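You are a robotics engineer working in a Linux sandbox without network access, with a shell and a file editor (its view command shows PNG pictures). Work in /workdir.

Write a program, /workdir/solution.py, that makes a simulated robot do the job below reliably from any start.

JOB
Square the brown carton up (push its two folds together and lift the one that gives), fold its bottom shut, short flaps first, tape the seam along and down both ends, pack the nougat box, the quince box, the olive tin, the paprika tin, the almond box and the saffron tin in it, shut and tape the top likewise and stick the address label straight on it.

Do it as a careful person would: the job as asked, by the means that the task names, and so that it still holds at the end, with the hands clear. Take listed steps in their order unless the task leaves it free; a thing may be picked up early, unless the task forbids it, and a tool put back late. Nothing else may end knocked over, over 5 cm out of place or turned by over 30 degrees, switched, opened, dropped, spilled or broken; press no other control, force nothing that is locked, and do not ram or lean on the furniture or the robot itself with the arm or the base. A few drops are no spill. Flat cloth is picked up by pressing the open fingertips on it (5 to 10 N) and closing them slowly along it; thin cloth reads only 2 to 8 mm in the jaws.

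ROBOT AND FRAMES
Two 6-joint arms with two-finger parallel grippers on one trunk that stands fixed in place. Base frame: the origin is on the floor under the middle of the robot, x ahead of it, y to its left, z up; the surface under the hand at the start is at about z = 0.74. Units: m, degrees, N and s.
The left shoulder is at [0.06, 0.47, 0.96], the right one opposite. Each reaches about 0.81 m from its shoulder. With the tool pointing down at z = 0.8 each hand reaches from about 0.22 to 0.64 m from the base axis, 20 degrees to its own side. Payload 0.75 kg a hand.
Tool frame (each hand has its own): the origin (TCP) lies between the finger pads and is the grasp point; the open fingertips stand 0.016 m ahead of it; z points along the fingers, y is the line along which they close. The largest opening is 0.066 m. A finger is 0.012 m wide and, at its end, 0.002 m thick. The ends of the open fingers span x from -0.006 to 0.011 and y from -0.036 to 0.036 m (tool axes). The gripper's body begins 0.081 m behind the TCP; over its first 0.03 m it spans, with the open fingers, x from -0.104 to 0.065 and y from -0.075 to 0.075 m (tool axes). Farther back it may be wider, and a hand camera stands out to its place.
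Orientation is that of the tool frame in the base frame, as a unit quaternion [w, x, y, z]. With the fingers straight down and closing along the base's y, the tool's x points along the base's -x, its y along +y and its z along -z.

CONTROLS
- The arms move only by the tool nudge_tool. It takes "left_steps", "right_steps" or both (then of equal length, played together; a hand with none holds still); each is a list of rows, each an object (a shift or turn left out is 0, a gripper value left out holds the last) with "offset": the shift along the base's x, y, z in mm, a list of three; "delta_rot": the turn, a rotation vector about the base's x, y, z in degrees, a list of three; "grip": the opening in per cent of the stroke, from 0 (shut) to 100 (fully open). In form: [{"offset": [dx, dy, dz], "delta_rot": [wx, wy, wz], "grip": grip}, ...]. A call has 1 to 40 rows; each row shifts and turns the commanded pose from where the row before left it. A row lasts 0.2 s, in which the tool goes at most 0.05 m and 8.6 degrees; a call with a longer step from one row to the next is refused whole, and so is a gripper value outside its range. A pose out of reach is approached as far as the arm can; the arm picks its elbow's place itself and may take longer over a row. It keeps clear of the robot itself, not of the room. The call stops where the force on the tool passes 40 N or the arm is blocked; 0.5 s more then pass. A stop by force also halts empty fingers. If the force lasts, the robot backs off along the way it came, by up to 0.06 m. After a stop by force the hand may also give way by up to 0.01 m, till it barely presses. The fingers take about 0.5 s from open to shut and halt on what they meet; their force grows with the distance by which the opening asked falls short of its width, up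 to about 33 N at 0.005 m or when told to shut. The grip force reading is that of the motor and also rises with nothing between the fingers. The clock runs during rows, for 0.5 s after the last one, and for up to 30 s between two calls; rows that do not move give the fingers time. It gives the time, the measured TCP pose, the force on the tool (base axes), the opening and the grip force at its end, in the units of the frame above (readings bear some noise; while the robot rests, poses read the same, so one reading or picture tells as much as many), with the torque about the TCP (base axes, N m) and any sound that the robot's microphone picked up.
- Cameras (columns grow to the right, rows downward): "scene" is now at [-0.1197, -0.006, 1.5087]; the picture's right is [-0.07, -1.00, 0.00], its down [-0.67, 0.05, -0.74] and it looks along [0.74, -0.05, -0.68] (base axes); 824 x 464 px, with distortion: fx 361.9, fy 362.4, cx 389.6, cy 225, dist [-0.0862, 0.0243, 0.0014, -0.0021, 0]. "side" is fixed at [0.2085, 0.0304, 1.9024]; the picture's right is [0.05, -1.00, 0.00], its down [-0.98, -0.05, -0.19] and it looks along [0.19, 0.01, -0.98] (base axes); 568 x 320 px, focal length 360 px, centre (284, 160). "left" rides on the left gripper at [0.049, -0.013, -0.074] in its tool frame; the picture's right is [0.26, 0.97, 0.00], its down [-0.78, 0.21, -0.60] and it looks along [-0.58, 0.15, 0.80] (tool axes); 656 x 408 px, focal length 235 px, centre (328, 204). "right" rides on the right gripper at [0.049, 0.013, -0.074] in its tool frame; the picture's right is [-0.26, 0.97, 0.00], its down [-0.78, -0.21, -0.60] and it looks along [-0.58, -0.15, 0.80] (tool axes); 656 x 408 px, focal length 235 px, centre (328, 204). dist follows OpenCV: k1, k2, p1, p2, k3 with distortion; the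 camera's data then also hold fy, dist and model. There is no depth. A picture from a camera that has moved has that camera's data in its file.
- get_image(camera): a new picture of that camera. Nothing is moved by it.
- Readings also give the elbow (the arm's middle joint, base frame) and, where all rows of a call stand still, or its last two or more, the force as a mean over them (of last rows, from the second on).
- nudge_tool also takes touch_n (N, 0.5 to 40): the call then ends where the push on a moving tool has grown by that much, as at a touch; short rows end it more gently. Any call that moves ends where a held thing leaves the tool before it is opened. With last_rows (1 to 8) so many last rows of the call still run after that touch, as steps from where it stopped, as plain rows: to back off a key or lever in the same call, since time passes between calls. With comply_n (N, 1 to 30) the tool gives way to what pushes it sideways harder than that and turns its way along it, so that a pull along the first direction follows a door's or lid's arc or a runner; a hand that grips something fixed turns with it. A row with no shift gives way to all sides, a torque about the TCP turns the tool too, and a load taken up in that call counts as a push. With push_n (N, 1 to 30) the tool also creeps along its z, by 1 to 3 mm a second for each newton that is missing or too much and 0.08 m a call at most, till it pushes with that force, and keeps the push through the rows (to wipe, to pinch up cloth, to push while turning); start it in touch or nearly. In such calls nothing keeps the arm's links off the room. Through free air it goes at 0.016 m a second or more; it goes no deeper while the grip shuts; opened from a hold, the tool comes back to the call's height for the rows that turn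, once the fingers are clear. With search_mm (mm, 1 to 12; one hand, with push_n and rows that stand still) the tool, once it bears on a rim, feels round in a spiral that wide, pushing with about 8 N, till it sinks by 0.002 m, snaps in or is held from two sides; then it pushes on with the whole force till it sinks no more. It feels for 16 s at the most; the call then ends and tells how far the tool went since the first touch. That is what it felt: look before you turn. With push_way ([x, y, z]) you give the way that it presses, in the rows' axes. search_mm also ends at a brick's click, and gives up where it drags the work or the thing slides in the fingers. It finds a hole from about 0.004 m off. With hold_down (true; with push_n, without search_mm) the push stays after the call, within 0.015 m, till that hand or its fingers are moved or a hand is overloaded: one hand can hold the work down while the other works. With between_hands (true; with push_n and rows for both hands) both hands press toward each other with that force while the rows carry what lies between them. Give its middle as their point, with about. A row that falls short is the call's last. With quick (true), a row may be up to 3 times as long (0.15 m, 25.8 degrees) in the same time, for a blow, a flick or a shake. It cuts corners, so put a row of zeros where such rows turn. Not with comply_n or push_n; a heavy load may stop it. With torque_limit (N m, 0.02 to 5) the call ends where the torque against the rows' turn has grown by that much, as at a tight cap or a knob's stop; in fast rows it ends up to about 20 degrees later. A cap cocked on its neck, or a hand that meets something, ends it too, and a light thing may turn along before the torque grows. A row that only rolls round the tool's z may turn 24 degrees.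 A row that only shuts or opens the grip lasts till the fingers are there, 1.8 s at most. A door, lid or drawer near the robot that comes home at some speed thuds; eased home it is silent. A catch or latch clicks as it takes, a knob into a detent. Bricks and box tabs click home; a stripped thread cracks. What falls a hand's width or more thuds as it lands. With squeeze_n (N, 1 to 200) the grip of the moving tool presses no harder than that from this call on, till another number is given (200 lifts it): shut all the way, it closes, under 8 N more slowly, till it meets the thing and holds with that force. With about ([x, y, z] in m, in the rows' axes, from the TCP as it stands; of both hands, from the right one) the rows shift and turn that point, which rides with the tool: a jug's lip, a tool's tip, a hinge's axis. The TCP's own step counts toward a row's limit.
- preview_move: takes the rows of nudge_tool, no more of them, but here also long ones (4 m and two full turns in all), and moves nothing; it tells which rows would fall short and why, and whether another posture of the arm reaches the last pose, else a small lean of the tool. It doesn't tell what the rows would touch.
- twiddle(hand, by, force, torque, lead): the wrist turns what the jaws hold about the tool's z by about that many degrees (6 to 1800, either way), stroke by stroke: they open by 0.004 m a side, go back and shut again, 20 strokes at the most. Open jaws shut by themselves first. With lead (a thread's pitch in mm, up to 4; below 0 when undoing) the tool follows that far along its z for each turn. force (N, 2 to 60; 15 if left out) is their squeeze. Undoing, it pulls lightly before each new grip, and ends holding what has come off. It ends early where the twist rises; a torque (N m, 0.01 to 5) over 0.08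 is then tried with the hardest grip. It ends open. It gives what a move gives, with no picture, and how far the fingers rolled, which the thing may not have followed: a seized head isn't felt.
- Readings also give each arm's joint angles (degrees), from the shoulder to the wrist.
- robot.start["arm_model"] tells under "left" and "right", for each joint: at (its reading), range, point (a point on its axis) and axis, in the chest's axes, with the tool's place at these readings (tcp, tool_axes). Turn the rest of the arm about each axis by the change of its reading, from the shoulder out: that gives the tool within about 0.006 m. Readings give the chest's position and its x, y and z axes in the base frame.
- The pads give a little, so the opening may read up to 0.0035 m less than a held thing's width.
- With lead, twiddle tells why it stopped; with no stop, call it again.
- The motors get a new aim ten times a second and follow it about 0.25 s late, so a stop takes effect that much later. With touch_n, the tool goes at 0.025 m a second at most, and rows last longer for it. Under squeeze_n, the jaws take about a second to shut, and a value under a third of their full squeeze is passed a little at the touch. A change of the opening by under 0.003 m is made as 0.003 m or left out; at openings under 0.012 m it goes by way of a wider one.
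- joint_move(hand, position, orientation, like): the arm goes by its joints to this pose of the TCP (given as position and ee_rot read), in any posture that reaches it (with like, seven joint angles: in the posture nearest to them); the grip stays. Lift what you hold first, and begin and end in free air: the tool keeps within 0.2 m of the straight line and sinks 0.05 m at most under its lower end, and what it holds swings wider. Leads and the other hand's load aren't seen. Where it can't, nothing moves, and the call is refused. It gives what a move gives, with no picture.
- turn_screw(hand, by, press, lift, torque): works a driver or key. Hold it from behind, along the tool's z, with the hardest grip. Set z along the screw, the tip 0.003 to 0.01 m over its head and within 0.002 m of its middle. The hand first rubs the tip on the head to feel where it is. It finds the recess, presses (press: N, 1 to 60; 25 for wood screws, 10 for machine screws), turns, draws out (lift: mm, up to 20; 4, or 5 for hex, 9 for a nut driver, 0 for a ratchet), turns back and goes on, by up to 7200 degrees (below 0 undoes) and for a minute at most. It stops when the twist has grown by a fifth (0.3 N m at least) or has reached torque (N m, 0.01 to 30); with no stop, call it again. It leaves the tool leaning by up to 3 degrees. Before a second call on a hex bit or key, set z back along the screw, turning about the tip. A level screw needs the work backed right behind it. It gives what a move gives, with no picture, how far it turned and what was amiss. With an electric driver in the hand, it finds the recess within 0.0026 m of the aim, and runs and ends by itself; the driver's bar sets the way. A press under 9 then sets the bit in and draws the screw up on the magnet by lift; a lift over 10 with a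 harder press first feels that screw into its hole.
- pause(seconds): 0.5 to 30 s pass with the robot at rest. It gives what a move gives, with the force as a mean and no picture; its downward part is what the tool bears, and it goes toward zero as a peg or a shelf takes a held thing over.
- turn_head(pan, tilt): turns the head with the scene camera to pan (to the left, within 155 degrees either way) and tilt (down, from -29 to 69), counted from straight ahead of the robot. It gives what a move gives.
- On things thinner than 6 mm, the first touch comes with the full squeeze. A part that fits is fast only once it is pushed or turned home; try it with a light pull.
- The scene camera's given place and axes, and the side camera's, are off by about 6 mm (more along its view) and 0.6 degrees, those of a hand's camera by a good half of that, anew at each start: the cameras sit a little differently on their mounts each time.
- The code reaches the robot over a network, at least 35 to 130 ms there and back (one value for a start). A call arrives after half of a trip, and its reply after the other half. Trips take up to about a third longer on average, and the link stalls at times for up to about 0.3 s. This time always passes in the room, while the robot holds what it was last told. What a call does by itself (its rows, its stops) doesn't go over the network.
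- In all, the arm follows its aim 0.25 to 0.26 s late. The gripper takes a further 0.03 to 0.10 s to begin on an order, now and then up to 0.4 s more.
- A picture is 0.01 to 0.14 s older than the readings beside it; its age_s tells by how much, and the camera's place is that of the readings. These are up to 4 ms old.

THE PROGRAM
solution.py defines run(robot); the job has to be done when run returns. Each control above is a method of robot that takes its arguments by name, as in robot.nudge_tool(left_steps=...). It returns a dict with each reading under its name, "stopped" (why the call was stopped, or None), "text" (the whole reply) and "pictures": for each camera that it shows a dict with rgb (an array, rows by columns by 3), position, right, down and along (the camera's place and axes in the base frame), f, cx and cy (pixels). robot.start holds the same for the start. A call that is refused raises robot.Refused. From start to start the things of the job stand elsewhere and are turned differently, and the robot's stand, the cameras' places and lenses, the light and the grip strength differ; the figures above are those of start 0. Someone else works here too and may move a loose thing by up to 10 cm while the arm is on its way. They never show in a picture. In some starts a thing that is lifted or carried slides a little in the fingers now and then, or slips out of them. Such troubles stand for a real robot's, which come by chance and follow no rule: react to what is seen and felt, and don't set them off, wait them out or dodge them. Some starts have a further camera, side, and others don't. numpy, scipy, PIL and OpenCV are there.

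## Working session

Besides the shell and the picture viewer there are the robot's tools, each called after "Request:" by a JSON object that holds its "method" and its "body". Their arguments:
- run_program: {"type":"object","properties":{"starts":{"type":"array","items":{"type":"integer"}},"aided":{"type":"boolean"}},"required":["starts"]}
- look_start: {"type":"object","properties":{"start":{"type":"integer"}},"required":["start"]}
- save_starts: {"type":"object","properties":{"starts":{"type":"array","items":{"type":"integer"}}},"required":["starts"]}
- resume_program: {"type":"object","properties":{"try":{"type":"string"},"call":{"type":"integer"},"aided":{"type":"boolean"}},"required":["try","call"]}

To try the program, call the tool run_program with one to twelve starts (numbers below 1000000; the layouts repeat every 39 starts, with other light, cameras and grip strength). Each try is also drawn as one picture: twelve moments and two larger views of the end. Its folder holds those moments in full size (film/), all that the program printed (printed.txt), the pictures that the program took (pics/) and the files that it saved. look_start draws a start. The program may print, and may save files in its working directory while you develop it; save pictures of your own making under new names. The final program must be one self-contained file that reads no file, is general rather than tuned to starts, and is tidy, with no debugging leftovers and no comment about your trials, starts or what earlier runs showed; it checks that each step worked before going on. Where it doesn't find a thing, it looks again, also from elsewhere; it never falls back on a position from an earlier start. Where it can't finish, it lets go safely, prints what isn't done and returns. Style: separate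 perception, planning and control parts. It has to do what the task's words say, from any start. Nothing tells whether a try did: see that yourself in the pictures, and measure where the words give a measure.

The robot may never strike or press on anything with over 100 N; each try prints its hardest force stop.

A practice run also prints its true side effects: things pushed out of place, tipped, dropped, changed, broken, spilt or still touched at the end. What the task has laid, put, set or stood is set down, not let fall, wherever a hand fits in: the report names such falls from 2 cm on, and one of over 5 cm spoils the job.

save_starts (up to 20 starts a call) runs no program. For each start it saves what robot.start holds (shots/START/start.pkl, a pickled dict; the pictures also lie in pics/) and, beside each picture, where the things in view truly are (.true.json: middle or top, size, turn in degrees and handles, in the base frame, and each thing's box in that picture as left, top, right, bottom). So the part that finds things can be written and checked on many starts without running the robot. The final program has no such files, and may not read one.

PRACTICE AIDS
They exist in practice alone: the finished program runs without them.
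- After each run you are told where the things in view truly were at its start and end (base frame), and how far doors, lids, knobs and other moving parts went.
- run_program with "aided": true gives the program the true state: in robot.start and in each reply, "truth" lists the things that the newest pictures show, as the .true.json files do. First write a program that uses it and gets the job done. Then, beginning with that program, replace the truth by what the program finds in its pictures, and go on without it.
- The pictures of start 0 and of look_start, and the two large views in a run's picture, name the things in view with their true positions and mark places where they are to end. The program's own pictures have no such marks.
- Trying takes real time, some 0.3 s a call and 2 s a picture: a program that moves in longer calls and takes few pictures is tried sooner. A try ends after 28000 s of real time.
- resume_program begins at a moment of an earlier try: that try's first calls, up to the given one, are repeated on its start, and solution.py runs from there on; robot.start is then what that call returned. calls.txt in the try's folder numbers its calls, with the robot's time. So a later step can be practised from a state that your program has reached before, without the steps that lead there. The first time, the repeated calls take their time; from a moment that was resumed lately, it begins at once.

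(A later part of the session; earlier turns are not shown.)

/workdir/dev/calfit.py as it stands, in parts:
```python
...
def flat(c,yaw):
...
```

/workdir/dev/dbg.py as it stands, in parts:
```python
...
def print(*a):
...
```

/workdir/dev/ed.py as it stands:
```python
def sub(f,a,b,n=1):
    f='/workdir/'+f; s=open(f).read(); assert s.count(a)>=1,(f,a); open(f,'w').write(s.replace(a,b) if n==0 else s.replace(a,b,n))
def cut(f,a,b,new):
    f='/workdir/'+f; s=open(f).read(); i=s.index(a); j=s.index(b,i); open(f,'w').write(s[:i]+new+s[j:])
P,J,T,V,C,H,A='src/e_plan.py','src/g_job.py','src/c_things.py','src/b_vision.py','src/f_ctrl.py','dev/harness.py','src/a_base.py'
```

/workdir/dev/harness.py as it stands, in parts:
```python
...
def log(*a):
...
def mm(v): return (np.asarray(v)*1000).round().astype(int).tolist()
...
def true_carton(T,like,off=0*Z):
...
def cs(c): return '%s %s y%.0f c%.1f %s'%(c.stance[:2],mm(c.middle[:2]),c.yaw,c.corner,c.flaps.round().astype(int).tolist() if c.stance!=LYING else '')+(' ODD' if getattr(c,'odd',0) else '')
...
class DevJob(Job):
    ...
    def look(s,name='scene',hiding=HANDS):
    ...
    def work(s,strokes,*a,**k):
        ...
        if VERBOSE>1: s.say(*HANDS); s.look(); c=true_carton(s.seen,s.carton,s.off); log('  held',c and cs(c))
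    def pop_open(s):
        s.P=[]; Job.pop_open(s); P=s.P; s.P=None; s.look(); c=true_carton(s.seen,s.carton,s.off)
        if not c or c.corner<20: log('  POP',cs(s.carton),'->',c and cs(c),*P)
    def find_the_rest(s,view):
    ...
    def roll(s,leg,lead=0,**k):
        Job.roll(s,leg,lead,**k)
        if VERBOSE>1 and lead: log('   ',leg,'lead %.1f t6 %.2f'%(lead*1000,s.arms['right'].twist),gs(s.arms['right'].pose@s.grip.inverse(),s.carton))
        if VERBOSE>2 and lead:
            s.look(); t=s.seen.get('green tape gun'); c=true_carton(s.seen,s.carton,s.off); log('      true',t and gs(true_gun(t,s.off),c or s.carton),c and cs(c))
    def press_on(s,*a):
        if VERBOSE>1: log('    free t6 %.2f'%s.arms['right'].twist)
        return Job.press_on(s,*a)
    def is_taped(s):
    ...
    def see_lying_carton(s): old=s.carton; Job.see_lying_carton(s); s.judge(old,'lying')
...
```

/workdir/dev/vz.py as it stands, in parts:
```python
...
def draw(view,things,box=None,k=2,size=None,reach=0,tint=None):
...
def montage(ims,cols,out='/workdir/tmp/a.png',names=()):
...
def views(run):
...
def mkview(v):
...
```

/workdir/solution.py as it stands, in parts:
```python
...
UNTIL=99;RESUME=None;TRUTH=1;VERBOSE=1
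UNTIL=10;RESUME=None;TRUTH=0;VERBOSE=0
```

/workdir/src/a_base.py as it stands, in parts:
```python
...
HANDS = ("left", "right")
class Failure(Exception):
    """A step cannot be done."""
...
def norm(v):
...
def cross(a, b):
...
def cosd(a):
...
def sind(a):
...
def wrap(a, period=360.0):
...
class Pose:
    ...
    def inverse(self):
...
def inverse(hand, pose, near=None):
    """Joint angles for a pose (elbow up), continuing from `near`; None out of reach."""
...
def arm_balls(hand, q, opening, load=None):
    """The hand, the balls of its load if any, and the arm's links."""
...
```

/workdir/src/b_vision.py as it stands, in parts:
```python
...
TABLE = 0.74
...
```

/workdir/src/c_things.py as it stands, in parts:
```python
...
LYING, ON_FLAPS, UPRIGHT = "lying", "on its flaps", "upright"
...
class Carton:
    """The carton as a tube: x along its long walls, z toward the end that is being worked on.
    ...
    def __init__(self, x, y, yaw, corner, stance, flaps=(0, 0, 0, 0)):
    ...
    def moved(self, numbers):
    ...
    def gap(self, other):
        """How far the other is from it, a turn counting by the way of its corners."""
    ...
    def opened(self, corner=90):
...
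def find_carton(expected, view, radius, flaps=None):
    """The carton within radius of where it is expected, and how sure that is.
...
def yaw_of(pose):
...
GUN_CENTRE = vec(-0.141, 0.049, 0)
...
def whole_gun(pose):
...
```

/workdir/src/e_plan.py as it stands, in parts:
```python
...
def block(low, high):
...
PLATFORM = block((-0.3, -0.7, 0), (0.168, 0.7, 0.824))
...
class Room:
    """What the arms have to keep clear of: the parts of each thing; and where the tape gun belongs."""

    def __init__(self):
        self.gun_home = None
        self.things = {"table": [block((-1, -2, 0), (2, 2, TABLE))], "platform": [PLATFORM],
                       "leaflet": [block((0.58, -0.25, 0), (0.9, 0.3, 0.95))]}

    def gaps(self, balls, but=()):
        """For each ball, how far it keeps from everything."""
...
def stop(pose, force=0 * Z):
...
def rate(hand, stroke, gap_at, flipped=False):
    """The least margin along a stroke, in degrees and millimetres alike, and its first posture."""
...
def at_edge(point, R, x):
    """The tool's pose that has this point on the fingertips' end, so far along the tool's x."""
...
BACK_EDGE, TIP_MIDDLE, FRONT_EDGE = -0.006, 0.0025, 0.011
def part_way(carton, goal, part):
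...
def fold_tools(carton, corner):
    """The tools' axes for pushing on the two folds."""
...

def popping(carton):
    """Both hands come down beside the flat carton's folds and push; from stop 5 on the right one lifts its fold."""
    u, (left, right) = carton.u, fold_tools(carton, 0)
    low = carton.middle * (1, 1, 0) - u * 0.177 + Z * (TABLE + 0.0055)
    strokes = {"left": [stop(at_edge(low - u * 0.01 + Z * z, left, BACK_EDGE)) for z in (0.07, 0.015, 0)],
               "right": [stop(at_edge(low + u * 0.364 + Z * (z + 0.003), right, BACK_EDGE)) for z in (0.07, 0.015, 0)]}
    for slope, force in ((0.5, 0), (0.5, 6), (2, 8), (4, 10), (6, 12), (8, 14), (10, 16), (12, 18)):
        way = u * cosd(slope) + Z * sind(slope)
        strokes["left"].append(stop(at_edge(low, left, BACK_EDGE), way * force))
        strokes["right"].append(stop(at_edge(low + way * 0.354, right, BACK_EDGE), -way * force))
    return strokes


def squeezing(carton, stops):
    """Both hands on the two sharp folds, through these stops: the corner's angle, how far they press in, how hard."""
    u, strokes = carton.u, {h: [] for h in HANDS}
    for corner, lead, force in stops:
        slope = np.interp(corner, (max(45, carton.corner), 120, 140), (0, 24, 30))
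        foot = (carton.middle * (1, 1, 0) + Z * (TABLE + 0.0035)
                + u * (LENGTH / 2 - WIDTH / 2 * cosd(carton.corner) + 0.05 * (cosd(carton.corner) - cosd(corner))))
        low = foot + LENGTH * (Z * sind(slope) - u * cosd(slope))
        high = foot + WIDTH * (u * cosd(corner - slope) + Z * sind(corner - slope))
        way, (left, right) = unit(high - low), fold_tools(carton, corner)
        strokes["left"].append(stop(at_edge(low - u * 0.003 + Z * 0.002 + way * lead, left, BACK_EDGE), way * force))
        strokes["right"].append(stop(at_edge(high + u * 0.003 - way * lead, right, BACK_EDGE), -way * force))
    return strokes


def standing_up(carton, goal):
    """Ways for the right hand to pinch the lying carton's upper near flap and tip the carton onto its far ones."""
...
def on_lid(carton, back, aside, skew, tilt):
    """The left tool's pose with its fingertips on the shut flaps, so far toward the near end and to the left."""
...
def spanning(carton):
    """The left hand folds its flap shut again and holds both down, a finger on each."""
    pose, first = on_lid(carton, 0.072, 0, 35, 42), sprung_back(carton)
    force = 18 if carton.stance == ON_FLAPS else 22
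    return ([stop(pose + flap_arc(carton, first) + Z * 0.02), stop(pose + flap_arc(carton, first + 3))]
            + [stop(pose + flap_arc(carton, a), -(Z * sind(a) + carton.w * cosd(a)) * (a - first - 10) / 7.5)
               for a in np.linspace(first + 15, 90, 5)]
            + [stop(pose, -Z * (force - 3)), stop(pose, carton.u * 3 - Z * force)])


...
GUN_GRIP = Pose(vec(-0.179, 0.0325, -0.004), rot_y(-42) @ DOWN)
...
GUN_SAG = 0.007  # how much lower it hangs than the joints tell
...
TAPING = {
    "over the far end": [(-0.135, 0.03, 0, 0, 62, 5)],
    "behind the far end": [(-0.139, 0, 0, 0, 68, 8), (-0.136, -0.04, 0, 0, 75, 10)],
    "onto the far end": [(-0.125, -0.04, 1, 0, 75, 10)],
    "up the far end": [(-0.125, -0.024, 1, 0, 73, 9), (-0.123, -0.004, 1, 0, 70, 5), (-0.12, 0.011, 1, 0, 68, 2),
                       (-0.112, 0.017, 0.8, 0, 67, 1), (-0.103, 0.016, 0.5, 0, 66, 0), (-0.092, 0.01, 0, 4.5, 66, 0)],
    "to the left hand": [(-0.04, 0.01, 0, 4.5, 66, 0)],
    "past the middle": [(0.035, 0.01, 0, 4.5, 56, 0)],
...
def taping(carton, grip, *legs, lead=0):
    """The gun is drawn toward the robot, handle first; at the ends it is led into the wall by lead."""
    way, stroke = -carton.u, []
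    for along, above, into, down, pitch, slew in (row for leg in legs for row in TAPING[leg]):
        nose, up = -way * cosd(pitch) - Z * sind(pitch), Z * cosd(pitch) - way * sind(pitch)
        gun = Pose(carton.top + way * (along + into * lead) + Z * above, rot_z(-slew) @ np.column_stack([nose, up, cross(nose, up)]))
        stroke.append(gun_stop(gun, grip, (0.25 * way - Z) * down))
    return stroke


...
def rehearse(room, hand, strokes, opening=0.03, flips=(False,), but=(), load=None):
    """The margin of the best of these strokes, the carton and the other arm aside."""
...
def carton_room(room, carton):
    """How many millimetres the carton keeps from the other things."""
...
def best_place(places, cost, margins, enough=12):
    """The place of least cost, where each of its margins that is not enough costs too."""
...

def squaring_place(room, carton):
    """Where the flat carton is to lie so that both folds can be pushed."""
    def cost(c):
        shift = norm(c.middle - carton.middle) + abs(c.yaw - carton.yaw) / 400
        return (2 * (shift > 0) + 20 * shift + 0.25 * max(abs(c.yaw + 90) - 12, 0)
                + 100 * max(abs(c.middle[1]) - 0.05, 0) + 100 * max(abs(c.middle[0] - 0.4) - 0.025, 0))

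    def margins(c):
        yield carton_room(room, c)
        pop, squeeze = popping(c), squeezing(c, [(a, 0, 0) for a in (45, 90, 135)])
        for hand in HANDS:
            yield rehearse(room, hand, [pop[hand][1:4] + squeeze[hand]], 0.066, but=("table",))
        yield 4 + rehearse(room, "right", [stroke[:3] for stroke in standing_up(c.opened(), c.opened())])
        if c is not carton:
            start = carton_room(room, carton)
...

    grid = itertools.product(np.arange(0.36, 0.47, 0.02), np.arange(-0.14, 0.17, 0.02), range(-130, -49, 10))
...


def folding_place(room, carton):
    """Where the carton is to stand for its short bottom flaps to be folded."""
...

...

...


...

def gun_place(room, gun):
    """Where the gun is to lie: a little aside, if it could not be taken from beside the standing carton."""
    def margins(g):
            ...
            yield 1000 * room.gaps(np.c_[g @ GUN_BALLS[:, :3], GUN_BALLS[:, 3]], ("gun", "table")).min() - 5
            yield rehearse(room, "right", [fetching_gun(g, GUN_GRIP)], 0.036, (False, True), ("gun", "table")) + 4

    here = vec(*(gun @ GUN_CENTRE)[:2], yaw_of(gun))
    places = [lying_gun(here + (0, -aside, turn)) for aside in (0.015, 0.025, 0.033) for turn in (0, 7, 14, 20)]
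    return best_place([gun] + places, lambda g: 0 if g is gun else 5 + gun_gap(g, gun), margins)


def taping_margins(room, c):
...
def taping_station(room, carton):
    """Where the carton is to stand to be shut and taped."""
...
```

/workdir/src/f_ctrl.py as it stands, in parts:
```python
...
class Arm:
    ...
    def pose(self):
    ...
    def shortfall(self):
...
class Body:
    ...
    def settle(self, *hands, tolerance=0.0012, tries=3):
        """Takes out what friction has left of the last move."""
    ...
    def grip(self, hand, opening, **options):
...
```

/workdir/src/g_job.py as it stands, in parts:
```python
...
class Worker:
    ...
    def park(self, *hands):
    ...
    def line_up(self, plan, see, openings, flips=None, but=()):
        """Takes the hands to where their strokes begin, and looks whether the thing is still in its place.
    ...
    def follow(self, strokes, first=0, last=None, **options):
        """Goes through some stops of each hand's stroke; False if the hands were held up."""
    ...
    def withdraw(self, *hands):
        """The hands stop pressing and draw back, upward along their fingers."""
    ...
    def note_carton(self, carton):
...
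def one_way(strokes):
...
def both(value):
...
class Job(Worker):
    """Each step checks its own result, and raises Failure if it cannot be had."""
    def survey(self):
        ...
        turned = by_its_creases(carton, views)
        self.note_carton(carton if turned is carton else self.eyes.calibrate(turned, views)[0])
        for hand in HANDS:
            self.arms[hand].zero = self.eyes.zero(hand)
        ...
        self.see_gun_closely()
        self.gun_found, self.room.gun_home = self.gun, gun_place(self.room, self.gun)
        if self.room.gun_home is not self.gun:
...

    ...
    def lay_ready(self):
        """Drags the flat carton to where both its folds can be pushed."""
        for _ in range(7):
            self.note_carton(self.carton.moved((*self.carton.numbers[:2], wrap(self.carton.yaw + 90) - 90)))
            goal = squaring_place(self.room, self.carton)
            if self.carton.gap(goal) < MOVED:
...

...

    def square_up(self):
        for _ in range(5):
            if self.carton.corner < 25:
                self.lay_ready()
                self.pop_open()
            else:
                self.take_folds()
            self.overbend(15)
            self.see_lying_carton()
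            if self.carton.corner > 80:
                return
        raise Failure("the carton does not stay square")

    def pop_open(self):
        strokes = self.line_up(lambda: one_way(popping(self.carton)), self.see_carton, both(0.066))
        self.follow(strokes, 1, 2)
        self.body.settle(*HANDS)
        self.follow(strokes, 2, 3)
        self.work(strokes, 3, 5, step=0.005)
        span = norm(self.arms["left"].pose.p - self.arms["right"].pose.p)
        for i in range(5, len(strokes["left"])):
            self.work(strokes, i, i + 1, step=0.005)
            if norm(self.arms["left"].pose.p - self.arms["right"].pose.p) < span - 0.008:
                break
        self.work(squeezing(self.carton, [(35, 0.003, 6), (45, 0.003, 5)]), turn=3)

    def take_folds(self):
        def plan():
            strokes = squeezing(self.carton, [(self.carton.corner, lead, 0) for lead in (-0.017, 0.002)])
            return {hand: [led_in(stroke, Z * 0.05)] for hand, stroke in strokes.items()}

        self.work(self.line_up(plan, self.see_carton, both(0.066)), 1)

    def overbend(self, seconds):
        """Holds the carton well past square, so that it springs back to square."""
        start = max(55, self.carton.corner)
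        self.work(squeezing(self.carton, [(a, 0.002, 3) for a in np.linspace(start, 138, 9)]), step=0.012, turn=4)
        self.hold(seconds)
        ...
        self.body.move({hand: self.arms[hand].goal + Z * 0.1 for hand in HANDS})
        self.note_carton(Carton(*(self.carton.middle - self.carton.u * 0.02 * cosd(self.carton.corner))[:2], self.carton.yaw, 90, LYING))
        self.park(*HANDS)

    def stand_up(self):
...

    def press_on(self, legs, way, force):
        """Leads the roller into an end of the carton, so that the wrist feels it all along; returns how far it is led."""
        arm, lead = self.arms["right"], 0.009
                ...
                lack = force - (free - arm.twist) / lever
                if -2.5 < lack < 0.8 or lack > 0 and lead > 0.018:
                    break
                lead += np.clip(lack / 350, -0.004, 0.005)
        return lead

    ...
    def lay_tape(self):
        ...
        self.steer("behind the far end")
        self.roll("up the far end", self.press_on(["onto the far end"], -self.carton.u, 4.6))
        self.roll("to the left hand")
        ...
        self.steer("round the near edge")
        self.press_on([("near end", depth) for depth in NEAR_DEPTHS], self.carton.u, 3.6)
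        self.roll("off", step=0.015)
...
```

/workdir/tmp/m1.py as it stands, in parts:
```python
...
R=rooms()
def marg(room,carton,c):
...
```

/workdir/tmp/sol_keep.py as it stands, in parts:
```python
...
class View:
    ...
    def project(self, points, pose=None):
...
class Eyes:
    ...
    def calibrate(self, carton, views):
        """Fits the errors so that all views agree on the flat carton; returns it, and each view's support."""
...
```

View /workdir/runs/104_start119/film/00_0s.png

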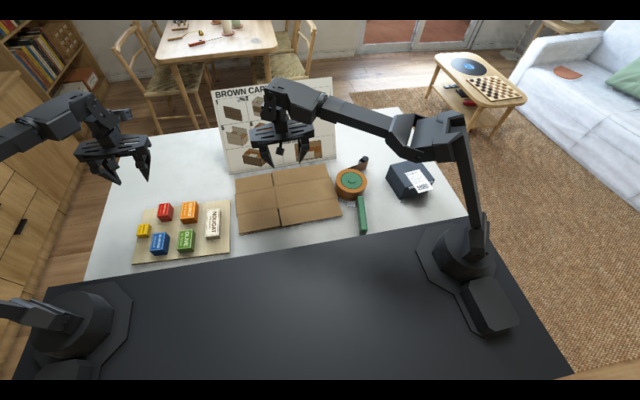

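```bash
cd /workdir && export PYTHONPATH=dev:tmp:$PYTHONPATH OMP_NUM_THREADS=1 && cat > tmp/m2.py <<'E'
from m1 import *
room,c0,g=R[2]
print({k:(mm(P[0].pose.p),round(yaw_of(P[0].pose))) for k,P in room.things.items()})
def who(c,hand):
    pop, squeeze = popping(c), squeezing(c, [(a, 0, 0) for a in (45, 90, 135)])
    st=pop[hand][1:4]+squeeze[hand]; q=None; best=(9,)
    for i,(p,_) in enumerate(st):
        q=inverse(hand,p,q)
        if q is None: return None
        b=arm_balls(hand,q,.066)[:-12]
        for n in room.things:
            if n in('table','carton'): continue
            d=room.gaps(b,set(room.things)-{n}); best=min(best,(round(d.min()*1000),n,i,int(d.argmin())))
    return best
def f(n):
    c=c0.moved(n)
    if carton_room(room,c)<1: return None
    m=marg(room,c0,c); return sum(max(12-x,0)**2/12 for x in m),n,m
if __name__=='__main__':
    L=[o for o in Pool().map(f,list(itertools.product(np.arange(.35,.50,.01).round(2),np.arange(-.1,.04,.01).round(2),range(-140,-49,5)))) if o]
    for s,n,m in sorted(L)[:14]: print(round(s),*n,m,who(c0.moved(n),'left'),who(c0.moved(n),'right'))
E
time python tmp/m2.py; grep -v "^flat" runs/104_start119/log.txt | head -30 | cut -c1-200
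```

```text
{'table': ([500, 0, 370], 0), 'platform': ([-66, 0, 412], 0), 'leaflet': ([630, -76, 873], 2), 'board': ([341, 286, 745], 177), 'nougat box': ([337, 191, 762], 178), 'quince box': ([392, 269, 767], 178), 'olive tin': ([289, 273, 765], 178), 'paprika tin': ([406, 348, 770], 178), 'almond box': ([292, 353, 768], 178), 'saffron tin': ([351, 415, 762], 178), 'gun': ([405, -295, 769], -12), 'feeder': ([346, -504, 816], 7)}
66 0.46 -0.04 -80 [6, -8, -7, 30] (-8, 'board', 1, 0) (-7, 'gun', 1, 13)
69 0.48 -0.04 -85 [2, -8, -6, 38] (-8, 'board', 1, 0) (-6, 'gun', 1, 13)
75 0.48 -0.05 -85 [4, -8, -9, 37] (-8, 'board', 1, 0) (-9, 'gun', 1, 12)
80 0.46 -0.05 -80 [6, -8, -11, 29] (-8, 'board', 1, 0) (-11, 'gun', 1, 12)
85 0.5 0.01 -115 [4, -19, 12, 23] (-19, 'leaflet', 5, 15) (9,)
86 0.47 -0.04 -85 [2, -8, -11, 40] (-8, 'board', 1, 0) (-11, 'gun', 1, 12)
86 0.48 -0.05 -90 [5, 3, -18, 45] (3, 'board', 1, 0) (-18, 'gun', 1, 12)
91 0.5 -0.0 -115 [4, -20, 13, 24] (-20, 'leaflet', 5, 19) (9,)
94 0.48 -0.06 -85 [5, -8, -14, 35] (-8, 'board', 1, 0) (-14, 'gun', 1, 12)
99 0.46 -0.03 -70 [1, -9, -13, 23] (-9, 'board', 3, 8) (-13, 'leaflet', 1, 1)
99 0.46 -0.02 -70 [1, -9, -13, 25] (-9, 'board', 3, 8) (-13, 'leaflet', 1, 1)
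108 0.47 -0.05 -85 [12, -8, -18, 38] (-8, 'board', 1, 0) (-18, 'gun', 1, 12)
109 0.4 -0.05 -90 [10, -8, -18, 24] (-8, 'board', 1, 0) (-18, 'gun', 1, 4)
109 0.47 -0.06 -85 [9, -8, -18, 37] (-8, 'board', 1, 0) (-18, 'gun', 1, 12)
== finding the things call 0 t0
== squaring the carton up call 47 t97
  lay_ready 54 ly [455, -15] y-91 c2.0  d [0, 0] -0.2 0.4
  lay_ready 61 ly [458, -12] y-90 c2.0  d [-1, 0] -0.1 0.4
  lay_ready 68 ly [458, -12] y-91 c2.0  d [-1, 0] 0.0 0.7
  POP ly [461, -10] y-92 c3.0  -> ly [469, 1] y-89 c2.0  ODD -174/15 171/9; -160/13 167/23; -155/17 155/100;
  lying 115 ? ly [468, 56] y-90 c3.0 
  lying 144 ly [466, 46] y-97 c90.5  d [0, 0] -0.4 -0.2
== standing it bottom up call 144 t277
== folding the bottom shut call 153 t297
== taping the bottom call 208 t421
  taped True lid 0.33 near 0.08 far 0.40
== turning the carton over call 273 t527
== packing the goods call 302 t615
Traceback (most recent call last):
  File "solution.py", line 2073, in line_up
    if see() < MOVED:
       
  File "solution.py", line 2698, in <lambda>
    strokes = self.line_up(lambda: {"left": picking(name, self.goods[name])}, lambda: self.see_goods(name),
                                                                                      
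  File "solution.py", line 2220, in see_goods
    box, score = find_goods(name, self.look(), expected.pose.p, 0.15, expected.pose.p[2] - expected.half[2],
                 
  File "solution.py", line 751, in find_goods
    size, tint = size or GOODS[name][0], goods_tint(name, view)
                 
ValueError: The truth value of an array with more than one element is ambiguous. Use a.any() or a.all()
real	0m3.983s
user	0m6.939s
sys	0m0.098s
```

```bash
cd /workdir && export PYTHONPATH=dev:tmp:$PYTHONPATH OMP_NUM_THREADS=1 && cat > tmp/e1.py <<'E'
from ed import *
cut(P,'def squaring_place(room, carton):','def folding_place(','''def squaring_margins(room, c):
    free = carton_room(room, c)
    yield free - 15 * (free < 0)
    pop, squeeze = popping(c), squeezing(c, [(a, 0, 0) for a in (45, 90, 135)])
    for hand in HANDS:
        yield rehearse(room, hand, [pop[hand][1:5] + squeeze[hand]], 0.066, but=("table",))
    yield 4 + rehearse(room, "right", [stroke[:3] for stroke in standing_up(c.opened(), c.opened())])


def squaring_place(room, carton):
    """Where the flat carton is to lie so that both folds can be pushed."""
    def cost(c):
        shift = norm(c.middle - carton.middle) + abs(c.yaw - carton.yaw) / 400
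        return (2 * (shift > 0) + 20 * shift + 0.25 * max(abs(c.yaw + 90) - 12, 0)
                + 100 * max(abs(c.middle[1]) - 0.05, 0) + 100 * max(abs(c.middle[0] - 0.4) - 0.025, 0))

    def margins(c):
        yield from squaring_margins(room, c)
        if c is not carton:
            start = carton_room(room, carton)
            yield 12 + 2 * (min(carton_room(room, part_way(carton, c, part)) for part in (0.2, 0.4, 0.7)) - min(start, 4))

    grid = itertools.product(np.arange(0.36, 0.47, 0.02), np.arange(-0.14, 0.17, 0.01), range(-130, -49, 10))
    return best_place([carton] + [carton.moved(numbers) for numbers in grid], cost, margins)


''')
sub(P,'''def gun_place(room, gun):
    """Where the gun is to lie: a little aside, if it could not be taken from beside the standing carton."""''','''def gun_place(room, gun, flat):
    """Where the gun is to lie: a little aside, if it is too near the flat carton's fold or the standing carton."""''')
sub(P,'''("gun", "table")) + 4
''','''("gun", "table")) + 4
        then = Room(room.things | {"gun": whole_gun(g)})
        yield min(squaring_margins(then, squaring_place(then, flat))) + 10
''')
sub(P,'''    def __init__(self):
        self.gun_home = None
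        self.things = {"table": [block((-1, -2, 0), (2, 2, TABLE))], "platform": [PLATFORM],
                       "leaflet": [block((0.58, -0.25, 0), (0.9, 0.3, 0.95))]}
''','''    def __init__(self, things=None):
        self.gun_home = None
        self.things = things or {"table": [block((-1, -2, 0), (2, 2, TABLE))], "platform": [PLATFORM],
                                 "leaflet": [block((0.58, -0.25, 0), (0.9, 0.3, 0.95))]}
''')
cut(P,'def popping(carton):','def squeezing(','''def popping(carton, errors=(0, 0)):
    """Both hands feel for the table beside the flat carton's folds, at stop 3, and push on these just at their creases.

    From stop 6 on the right one lifts its fold. errors: how much higher than thought each hand has met the table.
    """
    u, (left, right) = carton.u, fold_tools(carton, 0)
    low = carton.middle * (1, 1, 0) - u * 0.177 + Z * (TABLE + 0.003)
    strokes = {hand: [stop(at_edge(low + u * along + Z * z, R, BACK_EDGE), -Z * force)
                      for z, force in ((0.07, 0), (0.015, 0), (0, 0), (0, 6))]
               for hand, along, R in zip(HANDS, (-0.01, 0.364), (left, right))}
    for slope, force, reach in ((0.8, 0, 0.362), (0.8, 6, 0.354), *((slope, slope + 6, 0.354) for slope in range(2, 13, 2))):
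        way = u * cosd(slope) + Z * sind(slope)
        strokes["left"].append(stop(at_edge(low + Z * errors[0], left, BACK_EDGE), way * force - Z * 4))
        strokes["right"].append(stop(at_edge(low + Z * errors[1] + way * reach, right, BACK_EDGE), -way * force))
    return strokes


def popped(flat):
    """The carton as the hands hold it once its fold has given."""
    return Carton(*(flat.middle - flat.u * 0.02 * (1 - cosd(45)))[:2], flat.yaw, 45, LYING)


''')
sub(J,'''        self.note_carton(carton if turned is carton else self.eyes.calibrate(turned, views)[0])
''','''        carton = carton if turned is carton else self.eyes.calibrate(turned, views)[0]
        self.note_carton(carton.moved((*carton.numbers[:2], wrap(carton.yaw + 90) - 90)))
''')
sub(J,'''            self.note_carton(self.carton.moved((*self.carton.numbers[:2], wrap(self.carton.yaw + 90) - 90)))
''','')
sub(J,'gun_place(self.room, self.gun)','gun_place(self.room, self.gun, self.carton)')
cut(J,'    def square_up(self):','    def take_folds(','''    def square_up(self):
        for higher in (0, 0.002, -0.002, 0.004, 0, 0.002, -0.002):
            if self.carton.corner > 25:
                self.take_folds()
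                self.overbend(15)
            else:
                self.lay_ready()
                if self.pop_open(higher):
                    self.overbend(15)
            self.park(*HANDS)
            self.see_lying_carton()
            if self.carton.corner > 80:
                return
        raise Failure("the carton does not stay square")

    def pop_open(self, higher):
        """Returns whether the fold has given, with the right hand that much higher on it; if not, the hands let go."""
        strokes = self.line_up(lambda: one_way(popping(self.carton)), self.see_carton, both(0.066))
        self.follow(strokes, 1, 2)
        self.body.settle(*HANDS)
        self.work(strokes, 2, 4, step=0.005)
        left, right = (np.clip(-self.arms[hand].shortfall[2], -0.005, 0.005) for hand in HANDS)
        strokes = popping(self.carton, (left, right + higher))
        self.work(strokes, 4, 6, step=0.004)
        span = norm(self.arms["left"].pose.p - self.arms["right"].pose.p)
        for i in range(6, len(strokes["left"])):
            self.work(strokes, i, i + 1, step=0.005)
            if norm(self.arms["left"].pose.p - self.arms["right"].pose.p) < span - 0.008:
                break
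        self.work(squeezing(self.carton, [(35, 0.003, 6), (45, 0.003, 5)]), turn=3)
        if find_carton(popped(self.carton), self.look(), 0.03)[1] > 0.6:
            return True
        self.work({hand: stroke[5:3:-1] for hand, stroke in strokes.items()})
        self.withdraw(*HANDS)
        return False

''')
sub(J,'''self.carton.yaw, 90, LYING))
        self.park(*HANDS)
''','''self.carton.yaw, 90, LYING))
''')
sub(H,'''    def pop_open(s):
        s.P=[]; Job.pop_open(s); P=s.P; s.P=None; s.look(); c=true_carton(s.seen,s.carton,s.off)
        if not c or c.corner<20: log('  POP',cs(s.carton),'->',c and cs(c),*P)''','''    def pop_open(s,h):
        s.P=[]; r=Job.pop_open(s,h); P=s.P; s.P=None; c=true_carton(s.seen,s.carton,s.off)
        if not r or not c or c.corner<20 or VERBOSE or UNTIL<6: log('  POP',r,cs(s.carton),'->',c and cs(c),*P)
        return r''')
E
python tmp/e1.py && cat > tmp/m3.py <<'E'
from m1 import *
import time
def one(k):
    room,c,g=R[k]; c=c.moved((*c.numbers[:2], wrap(c.yaw + 90) - 90)); t=time.process_time(); h=gun_place(room,g,c); t=time.process_time()-t
    room.things['gun']=whole_gun(h); goal=squaring_place(room,c); m=np.round(list(squaring_margins(room,goal))).astype(int).tolist()
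    return (h is not g or min(m)<6 or t>4) and '%s gun %s %d t%.1f %s -> %s %s'%(k,mm(h@GUN_CENTRE-g@GUN_CENTRE),h.gap(g)[1],t,cs(c)[3:-6],cs(goal)[3:-6],m)
if __name__=='__main__':
    for o in Pool().map(one,sorted(R)): o and print(o)
E
python tmp/m3.py
```

```text
2 gun [0, -33, 0] 0 t30.9 [414, -62] y-89 -> [360, -70] y-110 [5, -2, 2, 0]
5 gun [0, 0, 0] 0 t0.9 [408, -61] y-105 -> [400, -40] y-110 [8, 16, 5, 23]
8 gun [0, 0, 0] 0 t3.3 [435, 28] y-9 -> [360, 0] y-90 [45, 15, 17, 5]
10 gun [0, 0, 0] 0 t1.1 [469, -63] y-94 -> [400, -50] y-100 [6, 5, 11, 23]
15 gun [0, -25, 0] 20 t7.1 [413, 108] y-70 -> [380, 90] y-100 [10, 27, 11, 12]
16 gun [0, -15, 0] 7 t1.7 [439, 66] y-104 -> [400, 70] y-80 [44, 14, 13, 28]
25 gun [0, 0, 0] 0 t1.3 [457, 10] y-72 -> [380, 0] y-100 [4, 13, 11, 12]
35 gun [0, -33, 0] 20 t7.6 [377, 136] y-76 -> [380, 90] y-100 [17, 27, 9, 12]
36 gun [0, 0, 0] 0 t2.4 [432, -108] y-87 -> [360, -100] y-100 [12, 6, 10, 0]
```

```bash
cd /workdir && export PYTHONPATH=dev:tmp:$PYTHONPATH OMP_NUM_THREADS=1 && cat tmp/j8.py && python tmp/j8.py 104 | cut -c1-220; grep -n "^ROLLER\|^GUN_" -A1 src/c_things.py | cut -c1-200; sed -n '/^def gun_parts/,/^def /p' src/c_things.py
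```

```text
from vz import *
from multiprocessing import Pool
import re
def one(d):
    r=os.path.basename(d); o=[]; V=views(r); res=re.findall(r'taped (\w+) lid (\S+) near (\S+) ?(?:far (\S+))?',open(d+'/log.txt').read()); k=0
    for i,v in enumerate(V):
        if v['by'][0]=='see_carton' and 'pin' in v['by']:
            G=[w for w in V[:i] if w['by'][0]=='see_gun_in_hand'][-2:]; s='%s %d %s'%(r[4:].replace('start',''),v['n'],v['carton'].stance[:2])
            for w in G:
                g=w['T'].get('green tape gun'); c=true_carton(w['T'],w['carton'],w['off']) or w['carton']
                if g: g=true_gun(g,w['off']); s+=' | '+gs(g,c).replace('al ','').replace('sd ','').replace('up ','').replace('roll ','r').replace('yaw ','y').replace('p ','p')
                e=w['tools']['right']@w['grip'].inverse()
            s+=' est sd %d | calls %d'%(1000*(e.p-c.top)@c.w,G[1]['n']-G[0]['n'])
            o.append(s+' '+(' '.join(res[k]) if k<len(res) else '')); k+=1
    return o
for o in sum(Pool().map(one,sorted(sum([glob.glob('runs/%s_*'%a) for a in sys.argv[1:]],[]))),[]): print(o)
114 154 on | -135 -2 -41 p76 r-0 y11 | -48 16 14 p64 r-6 y1 est sd 1 | calls 6 False 0.29 0.07 0.00
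114 236 on | -137 -7 -45 p75 r1 y9 | -51 17 14 p63 r-6 y0 est sd 0 | calls 6 False 0.29 0.07 0.00
114 335 on | -139 -10 -43 p75 r1 y9 | -50 13 14 p63 r-6 y1 est sd -1 | calls 7 True 0.29 0.08 0.26
114 585 up | -134 -4 -41 p75 r1 y8 | -44 6 13 p64 r-2 y-2 est sd 0 | calls 5 True 0.25 0.15 0.27
115 166 on | -135 -1 -43 p75 r0 y8 | -49 18 14 p63 r-6 y-1 est sd 0 | calls 7 False 0.07 0.01 
115 241 on | -134 -5 -45 p76 r1 y8 | -51 10 13 p63 r-3 y-2 est sd 3 | calls 7 True 0.21 0.15 0.26
115 507 up | -135 -6 -45 p75 r1 y8 | -44 1 13 p65 r-0 y-0 est sd 1 | calls 5 True 0.24 0.19 0.20
116 213 on | -135 -7 -42 p75 r1 y8 | -41 2 12 p65 r-1 y-2 est sd 0 | calls 4 False 0.04 0.00 
116 285 on | -136 -2 -42 p75 r1 y8 | -43 9 13 p65 r-2 y-2 est sd 2 | calls 6 False 0.03 0.01 
116 359 on | -136 -6 -42 p75 r1 y10 | -44 0 12 p65 r0 y-1 est sd 0 | calls 5 True 0.26 0.22 0.30
116 625 up | -136 -5 -43 p75 r1 y9 | -44 0 12 p65 r0 y-0 est sd 2 | calls 5 True 0.22 0.14 0.25
117 308 on | -134 -5 -37 p75 r1 y8 | -40 4 12 p66 r-1 y-0 est sd 1 | calls 5 True 0.32 0.13 0.22
118 171 on | -134 -5 -45 p76 r-0 y10 | -54 1 12 p62 r-1 y-1 est sd 1 | calls 5 False 0.02 0.00 
118 252 on | -139 -4 -45 p75 r-0 y9 | -47 -1 12 p65 r0 y-1 est sd 1 | calls 5 True 0.22 0.08 0.30
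118 520 up | -138 -7 -46 p75 r1 y9 | -47 -2 12 p65 r1 y-2 est sd 1 | calls 5 True 0.22 0.08 0.32
119 237 on | -132 -2 -36 p75 r1 y9 | -35 3 12 p67 r-0 y-1 est sd 0 | calls 4 True 0.33 0.08 0.40
120 169 on | -136 -6 -45 p76 r1 y8 | -50 0 12 p64 r0 y-1 est sd 0 | calls 6 True 0.28 0.12 0.49
120 426 up | -131 2 -39 p77 r0 y7 | -48 20 14 p63 r-5 y-4 est sd 3 | calls 7 False 0.11 0.00 
120 506 up | -132 -3 -41 p76 r1 y7 | -45 15 13 p64 r-3 y-3 est sd 3 | calls 7 True 0.32 0.12 0.19
121 234 on | -136 -5 -45 p75 r1 y8 | -39 1 12 p66 r0 y-0 est sd 0 | calls 4 True 0.31 0.17 0.20
121 500 up | -133 0 -37 p75 r0 y10 | -33 2 12 p67 r0 y-0 est sd 1 | calls 4 True 0.18 0.08 0.23
122 169 on | -134 -4 -44 p75 r1 y9 | -43 0 13 p65 r0 y0 est sd 1 | calls 5 True 0.24 0.15 0.38
123 156 on | -132 1 -41 p76 r0 y8 | -40 2 12 p66 r0 y-2 est sd 3 | calls 5 True 0.25 0.06 0.34
123 404 up | -132 0 -37 p75 r0 y10 | -38 1 12 p66 r-0 y-1 est sd 1 | calls 4 True 0.24 0.12 0.38
124 199 on | -135 -4 -44 p76 r1 y6 | -46 3 13 p65 r0 y-1 est sd 3 | calls 5 True 0.23 0.08 0.35
124 459 up | -131 -4 -43 p76 r1 y10 | -42 3 13 p65 r0 y-1 est sd 2 | calls 5 True 0.23 0.19 0.29
125 295 on | -133 0 -38 p75 r-0 y8 | -34 1 12 p67 r0 y-0 est sd 3 | calls 4 True 0.27 0.22 0.27
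125 545 up | -132 -3 -38 p75 r1 y9 | -34 5 12 p66 r-2 y1 est sd 2 | calls 4 True 0.27 0.12 0.26
246:ROLLER = 0.012
247:GUN_HEIGHT = TABLE + 0.029
248:GUN_CENTRE = vec(-0.141, 0.049, 0)
249:GUN_BALLS = np.array([(0, 0, 0, 0.027), (-0.041, 0.015, 0, 0.034), (-0.105, 0.058, 0, 0.06), (-0.161, 0.032, 0, 0.035)]
250-                     + [(x, 0.032, 0, 0.019) for x in (-0.21, -0.245, -0.28)])
--
299:GUN_PLATE = [(-0.182, 0.0125), (0.002, -0.008), (0.004, 0.005), (-0.071, 0.07), (-0.182, 0.07)]
300-
def gun_parts(pose):
    """The hub, handle and roll of the tape gun: its origin is in the roller, x to the nose, y to the roll."""
    def at(*place):
        return pose @ Pose(vec(*place), np.eye(3))

    return [Cylinder(at(-0.105, 0.058, 0), 0.038, 0.0255), Box(at(-0.229, 0.032, 0), (0.0645, 0.009, 0.0155)),
            Cylinder(at(-0.105, 0.058, 0), 0.054, 0.025)]


def whole_gun(pose):
```

```bash
cd /workdir && export PYTHONPATH=dev:tmp:$PYTHONPATH OMP_NUM_THREADS=1 && cat > tmp/e2.py <<'E'
from ed import *
sub(P,'on_lid(carton, 0.072, 0, 35, 42)','on_lid(carton, 0.064, 0, 35, 42)')
sub(P,'"to the left hand": [(-0.04, 0.01','"to the left hand": [(-0.046, 0.01')
sub(P,'''    for along, above, into, down, pitch, slew in (row for leg in legs for row in TAPING[leg]):
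''','''    for along, above, into, down, pitch, slew in (row for leg in legs for row in TAPING[leg]):
        pitch += np.degrees(max(into * lead - 0.006, 0) / 0.18)  # the handle stays back, and the side plate with it
''')
sub(J,'''    def press_on(self, legs, way, force):
        """Leads the roller into an end of the carton, so that the wrist feels it all along; returns how far it is led."""''','''    def press_on(self, legs, way, force, most):
        """Leads the roller into an end of the carton, so that the wrist feels it all along; returns how far it is led."""''')
sub(J,'''                if -2.5 < lack < 0.8 or lack > 0 and lead > 0.018:
                    break
                lead += np.clip(lack / 350, -0.004, 0.005)
''','''                if -2.5 < lack < 0.8 or lack > 0 and lead >= most:
                    break
                lead = min(lead + np.clip(lack / 350, -0.004, 0.005), most)
''')
sub(J,'-self.carton.u, 4.6))','-self.carton.u, 4.6, 0.015))')
sub(J,'self.carton.u, 3.6)','self.carton.u, 3.6, 0.023)')
sub(H,'''        if VERBOSE>1 and lead: log(''','''        if leg=='onto the far end': s.L.append('%.0f:%.1f'%(lead*1000,(s.t6-s.arms['right'].twist)/(cross((s.arms['right'].pose@s.grip.inverse()).p-s.arms['right'].pose.p,-s.carton.u)@s.arms['right'].pose.R[:,2])))
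        if leg=='up the far end' and UNTIL<6: log('   far',*s.L,'w%.1f'%(s.arms['right'].opening*1000))
        if VERBOSE>1 and lead: log(''')
sub(H,'''        return Job.press_on(s,*a)''','''        s.L=[]; s.t6=s.arms['right'].twist
        return Job.press_on(s,*a)''')
E
python tmp/e2.py && cat > tmp/m4.py <<'E'
from m1 import *
def one(k):
    room,c,g=R[k]; o=[]
    for st in (ON_FLAPS,UPRIGHT):
        c=taping_station(room,Carton(.39,0,33,90,st,(85,0,85,0)))
        o.append([round(rate('right',taping(c,GUN_GRIP-X*GUN_SAG,*TAPING,lead=l),lambda P:1)[0]) for l in (0,.015)])
        o.append(np.round(list(taping_margins(room,c))).astype(int).tolist())
    return (o[0][1]<8 or o[2][1]<8 or min(o[1]+o[3])<4) and '%s %s'%(k,o)
if __name__=='__main__':
    for o in Pool().map(one,sorted(R)): o and print(o)
E
python tmp/m4.py
```

```text
15 [[-7, -7], [42, 11, -7, -6, 10, 39], [0, 0], [48, 13, 0, 11, 10, 31, 20]]
16 [[2, 2], [57, 20, 2, 9, 19, 38], [12, 12], [47, 20, 12, 20, 17, 31, 16]]
35 [[-7, -7], [14, 11, -7, -25, 10, 39], [-6, -6], [33, 13, -6, -8, 9, 29, 21]]
```

```bash
cd /workdir && export PYTHONPATH=dev:tmp:$PYTHONPATH OMP_NUM_THREADS=1 && sed -n '/sticking/,$p' runs/104_start120/log.txt | cut -c1-200 | head -30; sed -n '/^FEEDER\|^def feeder_parts/,/^def find_leaflet/p' src/c_things.py; sed -n '/^def is_white/,/^def /p' src/c_things.py; cat tmp/u3.py
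```

```text
== sticking the label on call 540 t1108
  address label 554 !!VISION [-19, -5, 0] 1 tilt 2
  address label 564 !!VISION [-18, -5, 0] 1 tilt 2
  address label 574 !!VISION [-18, -5, 0] 1 tilt 2
Traceback (most recent call last):
  File "solution.py", line 2969, in run
    job.snap(steps[job.done][0]); steps[job.done][1](); job.done+=1
                                  
  File "solution.py", line 2784, in stick_label
    side, skew = self.take_label()
                 
  File "solution.py", line 2781, in take_label
    raise Failure("the label does not come off")
<run_path>.Failure: the label does not come off

cpu 60
FEEDER = vec(0.1086, 0.118, 0.074)


def feeder_parts(x):
    """The label and the feeder under it, from the label's middle and the way into the feeder; a fourth number raises them."""
    label = Pose(vec(x[0], x[1], LABEL_HEIGHT + sum(x[3:])), rot_z(x[2]))
    return [Box(label, LABEL / 2), Box(label @ Pose(vec(0.0425, 0, -0.0385), np.eye(3)), FEEDER / 2)]


def slate(view):
    bluish = np.maximum(ramp(view.saturation, 0.25, 0.15), ramp(np.abs(wrap(view.hue + 140)), 45, 30))
    return np.float32(ramp(view.value, 0.74, 0.6) * bluish)


def find_feeder(views, middle, radius):
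    view, place = views[0], middle
    for span in (radius, 0.02):
        place, score = match(view, slate(view), feeder_parts, vec(*place[:2], LABEL_HEIGHT), span, range(-84, 85, 6), unlike=1)
    body = feeder_parts(place)[1].pose.p
    guesses = [vec(*(body - 0.0425 * heading(yaw))[:2], yaw) for yaw in place[2] + vec(0, 90, -90) if abs(yaw) < 100]
    place, _ = max((match_edges(view, feeder_parts, guess, 0.024, 12) for guess in guesses), key=lambda item: item[1])
    place, backing = fit(feeder_parts, place, (0.004, 0.004, 4), views, None, (4, 3, 2))
    return feeder_parts(place), min(2 * score, 0.3 + backing)


def feeder_close_up(label, view):
    """The feeder whose place is nearly known, also in height, and how sure that is."""
    guess = vec(*label.pose.p[:2], yaw_of(label.pose), label.pose.p[2] - LABEL_HEIGHT)
    place, backing = fit(feeder_parts, guess, (0.004, 0.004, 2, 0.004), [view], None, (8, 5, 3, 2))
    return feeder_parts(place), backing


def is_white(view, middle):
    """Whether the label shows round this point."""
    uv = view.project(middle + np.stack(np.meshgrid(*[np.linspace(-0.012, 0.012, 7)] * 2, [0]), -1)[:, :, 0])
    return np.mean((sample(view.value, uv) > 0.72) & (sample(view.saturation, uv) < 0.16)) > 0.5


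def leaflet_parts(x):
    """The leaflet on its stand, from the middle of its foot."""
    foot = Pose(vec(x[0], x[1], TABLE), rot_z(x[2]) @ rot_y(33))
    return [Box(foot @ Pose(Z * 0.158, np.eye(3)), (0.003, 0.21, 0.158))]


def find_leaflet(view):
def is_white(view, middle):
    """Whether the label shows round this point."""
    uv = view.project(middle + np.stack(np.meshgrid(*[np.linspace(-0.012, 0.012, 7)] * 2, [0]), -1)[:, :, 0])
    return np.mean((sample(view.value, uv) > 0.72) & (sample(view.saturation, uv) < 0.16)) > 0.5


def leaflet_parts(x):
from vz import *
import sys
ims=[];N=[]
for v in views(sys.argv[1]):
    if not eval(sys.argv[2],{'n':v['n'],'by':v['by'],'name':v['name']}): continue
    w=mkview(v); w.clear[:]=1; c=v['carton']; p=w.project(c.top); r=110 if v['name']=='scene' else 200
    g=v['T'].get('green tape gun'); g=g and true_gun(g,v['off'])
    print(v['n'],v['name'],v['by'][0],g and g.p[2]>.79 and gs(g,c)+' | est '+gs(v['tools']['right']@v['grip'].inverse(),c))
    ims.append(draw(w,[],np.r_[p-(r,r),p+(r,r*.9)] if v['name']=='scene' else (100,0,556,408),size=(330,315))); N.append(v['n'])
montage(ims,min(4,len(ims)),names=N)
```

```bash
cd /workdir && export PYTHONPATH=dev:tmp:$PYTHONPATH OMP_NUM_THREADS=1 && cat > tmp/m5.py <<'E'
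from vz import *
ims=[];N=[]
for v in views('104_start120'):
    if v['n']>540 and v['n']<566:
        t=v['T'].get('address label'); l=v['label']; tl=v['tools']['right']
        print(v['n'],v['name'],v['by'][:2],t and (mm(t['centre']+v['off']),t['yaw'],t['tilt']),'est',mm(l.pose.p),round(yaw_of(l.pose)),'tool',mm(tl.p),tl.R[:,2].round(2).tolist(),tl.R[:,1].round(2).tolist())
        w=mkview(v); w.clear[:]=1; p=w.project(l.pose.p)
        ims.append(draw(w,[l],np.r_[p-(60,50),p+(60,50)] if v['name']=='scene' else (60,0,596,408),size=(400,320))); N.append(v['n'])
montage(ims,3,names=N)
E
python tmp/m5.py; grep -n "" runs/104_start120/calls.txt | sed -n 541,556p | cut -c1-200; grep -n "^LABEL" src/c_things.py
```

```text
542 right ['look_closely', 'see_feeder_closely'] ([339, -521, 815], -75.0, 0) est [338, -520, 816] 14 tool [340, -511, 987] [-0.07, -0.04, -1.0] [-0.0, 1.0, -0.04]
541:541 1110.2 s nudge_tool
542:542 1110.2 s get_image
543:543 1114.3 s nudge_tool
544:544 1114.4 s get_image
545:545 1115.6 s nudge_tool
546:546 1116.8 s nudge_tool
547:547 1118.2 s nudge_tool
548:548 1121.0 s nudge_tool
549:549 1122.2 s nudge_tool
550:550 1125.6 s nudge_tool
551:551 1125.7 s get_image
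552:552 1126.7 s nudge_tool
553:553 1130.5 s nudge_tool
554:554 1130.6 s get_image
555:555 1131.7 s nudge_tool
556:556 1132.8 s nudge_tool
354:LABEL = vec(0.09, 0.06, 0)
355:LABEL_HEIGHT = TABLE + 0.0755Traceback (most recent call last):
  File "/workdir/tmp/m5.py", line 8, in <module>
    ims.append(draw(w,[l],np.r_[p-(60,50),p+(60,50)] if v['name']=='scene' else (60,0,596,408),size=(400,320))); N.append(v['n'])
               ~~~~^^^^^^^^^^^^^^^^^^^^^^^^^^^^^^^^^^^^^^^^^^^^^^^^^^^^^^^^^^^^^^^^^^^^^^^^^^^^^^^^^^^^^^^^^^^
  File "/workdir/dev/vz.py", line 11, in draw
    im=np.uint8(np.clip(view.rgb*215*(.6+.4*view.clear[...,None]),0,255))[...,::-1]; O=[Outline(p,view) for p in things]
                                                                                        ~~~~~~~^^^^^^^^
  File "<string>", line 415, in __init__
TypeError: object of type 'Box' has no len()
```

View /workdir/tmp/a.png

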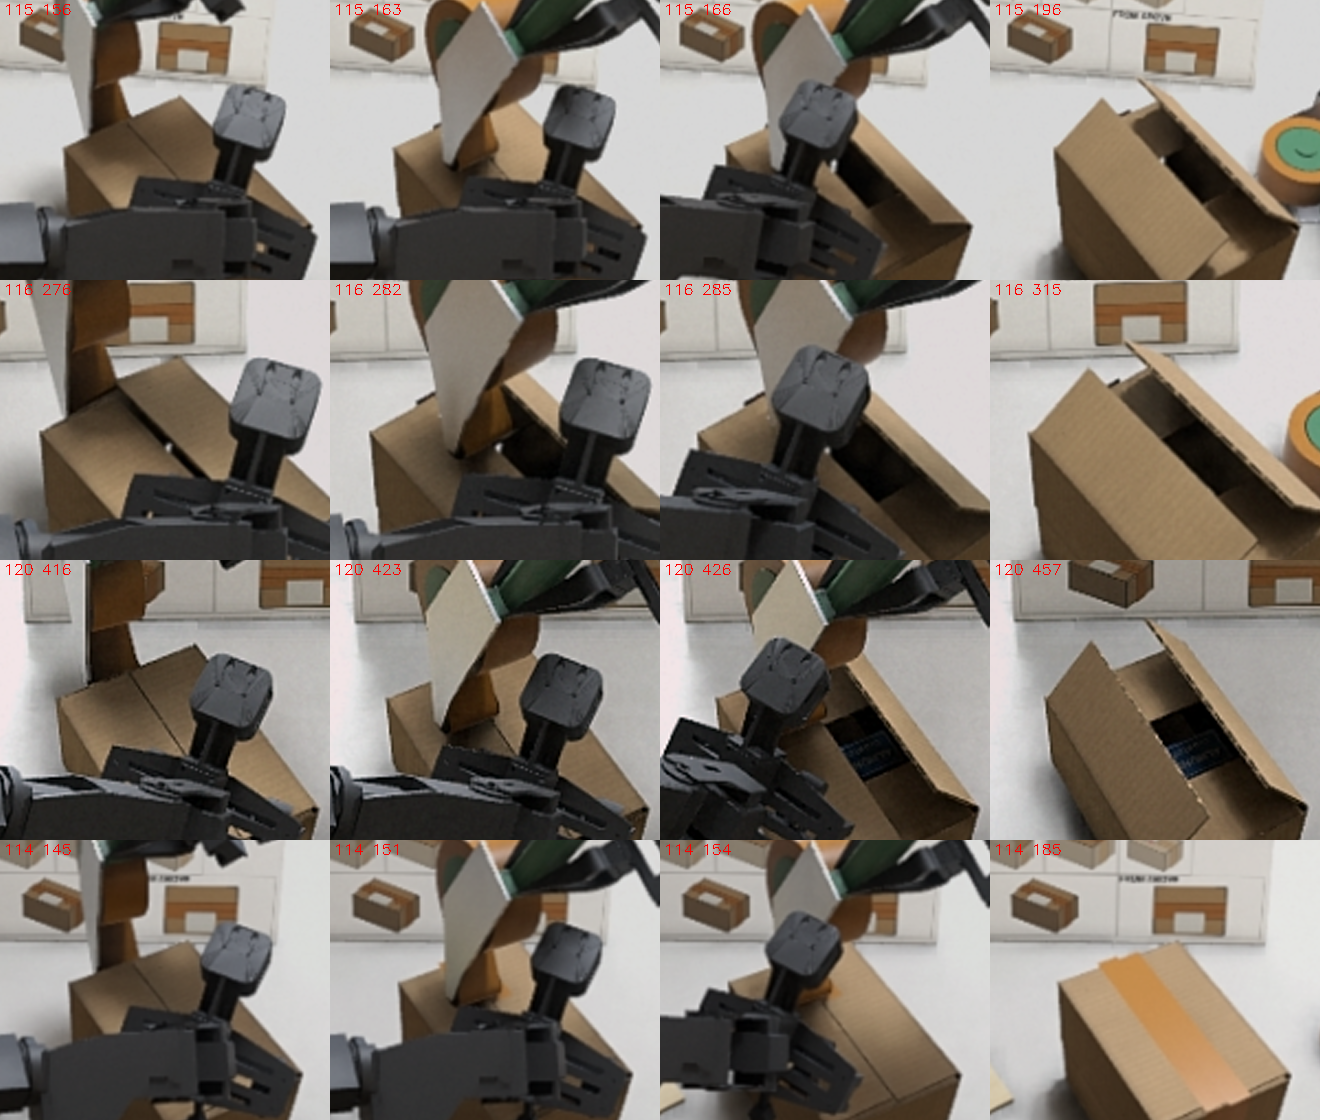

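```bash
cd /workdir && export PYTHONPATH=dev:tmp:$PYTHONPATH OMP_NUM_THREADS=1 && sed -i 's/draw(w,\[l\]/draw(w,[[l]]/' tmp/m5.py && python tmp/m5.py
```

```text
542 right ['look_closely', 'see_feeder_closely'] ([339, -521, 815], -75.0, 0) est [338, -520, 816] 14 tool [340, -511, 987] [-0.07, -0.04, -1.0] [-0.0, 1.0, -0.04]
544 right ['see_feeder', 'line_up'] ([339, -521, 815], -75.0, 0) est [339, -521, 816] 15 tool [281, -537, 871] [0.41, 0.11, -0.91] [0.88, 0.23, 0.42]
551 scene ['take_label', 'stick_label'] ([357, -517, 816], -76.0, 2) est [338, -522, 816] 15 tool [331, -470, 1059] [-0.0, 0.0, -1.0] [-0.0, 1.0, 0.0]
554 right ['see_feeder', 'line_up'] ([357, -517, 816], -76.0, 2) est [338, -522, 816] 15 tool [278, -537, 872] [0.41, 0.11, -0.91] [0.88, 0.23, 0.42]
561 scene ['take_label', 'stick_label'] ([357, -517, 816], -76.0, 2) est [338, -522, 816] 15 tool [331, -471, 1060] [-0.0, -0.0, -1.0] [0.0, 1.0, -0.0]
564 right ['see_feeder', 'line_up'] ([357, -517, 816], -76.0, 2) est [338, -522, 816] 15 tool [279, -538, 871] [0.41, 0.11, -0.91] [0.87, 0.23, 0.43]
```

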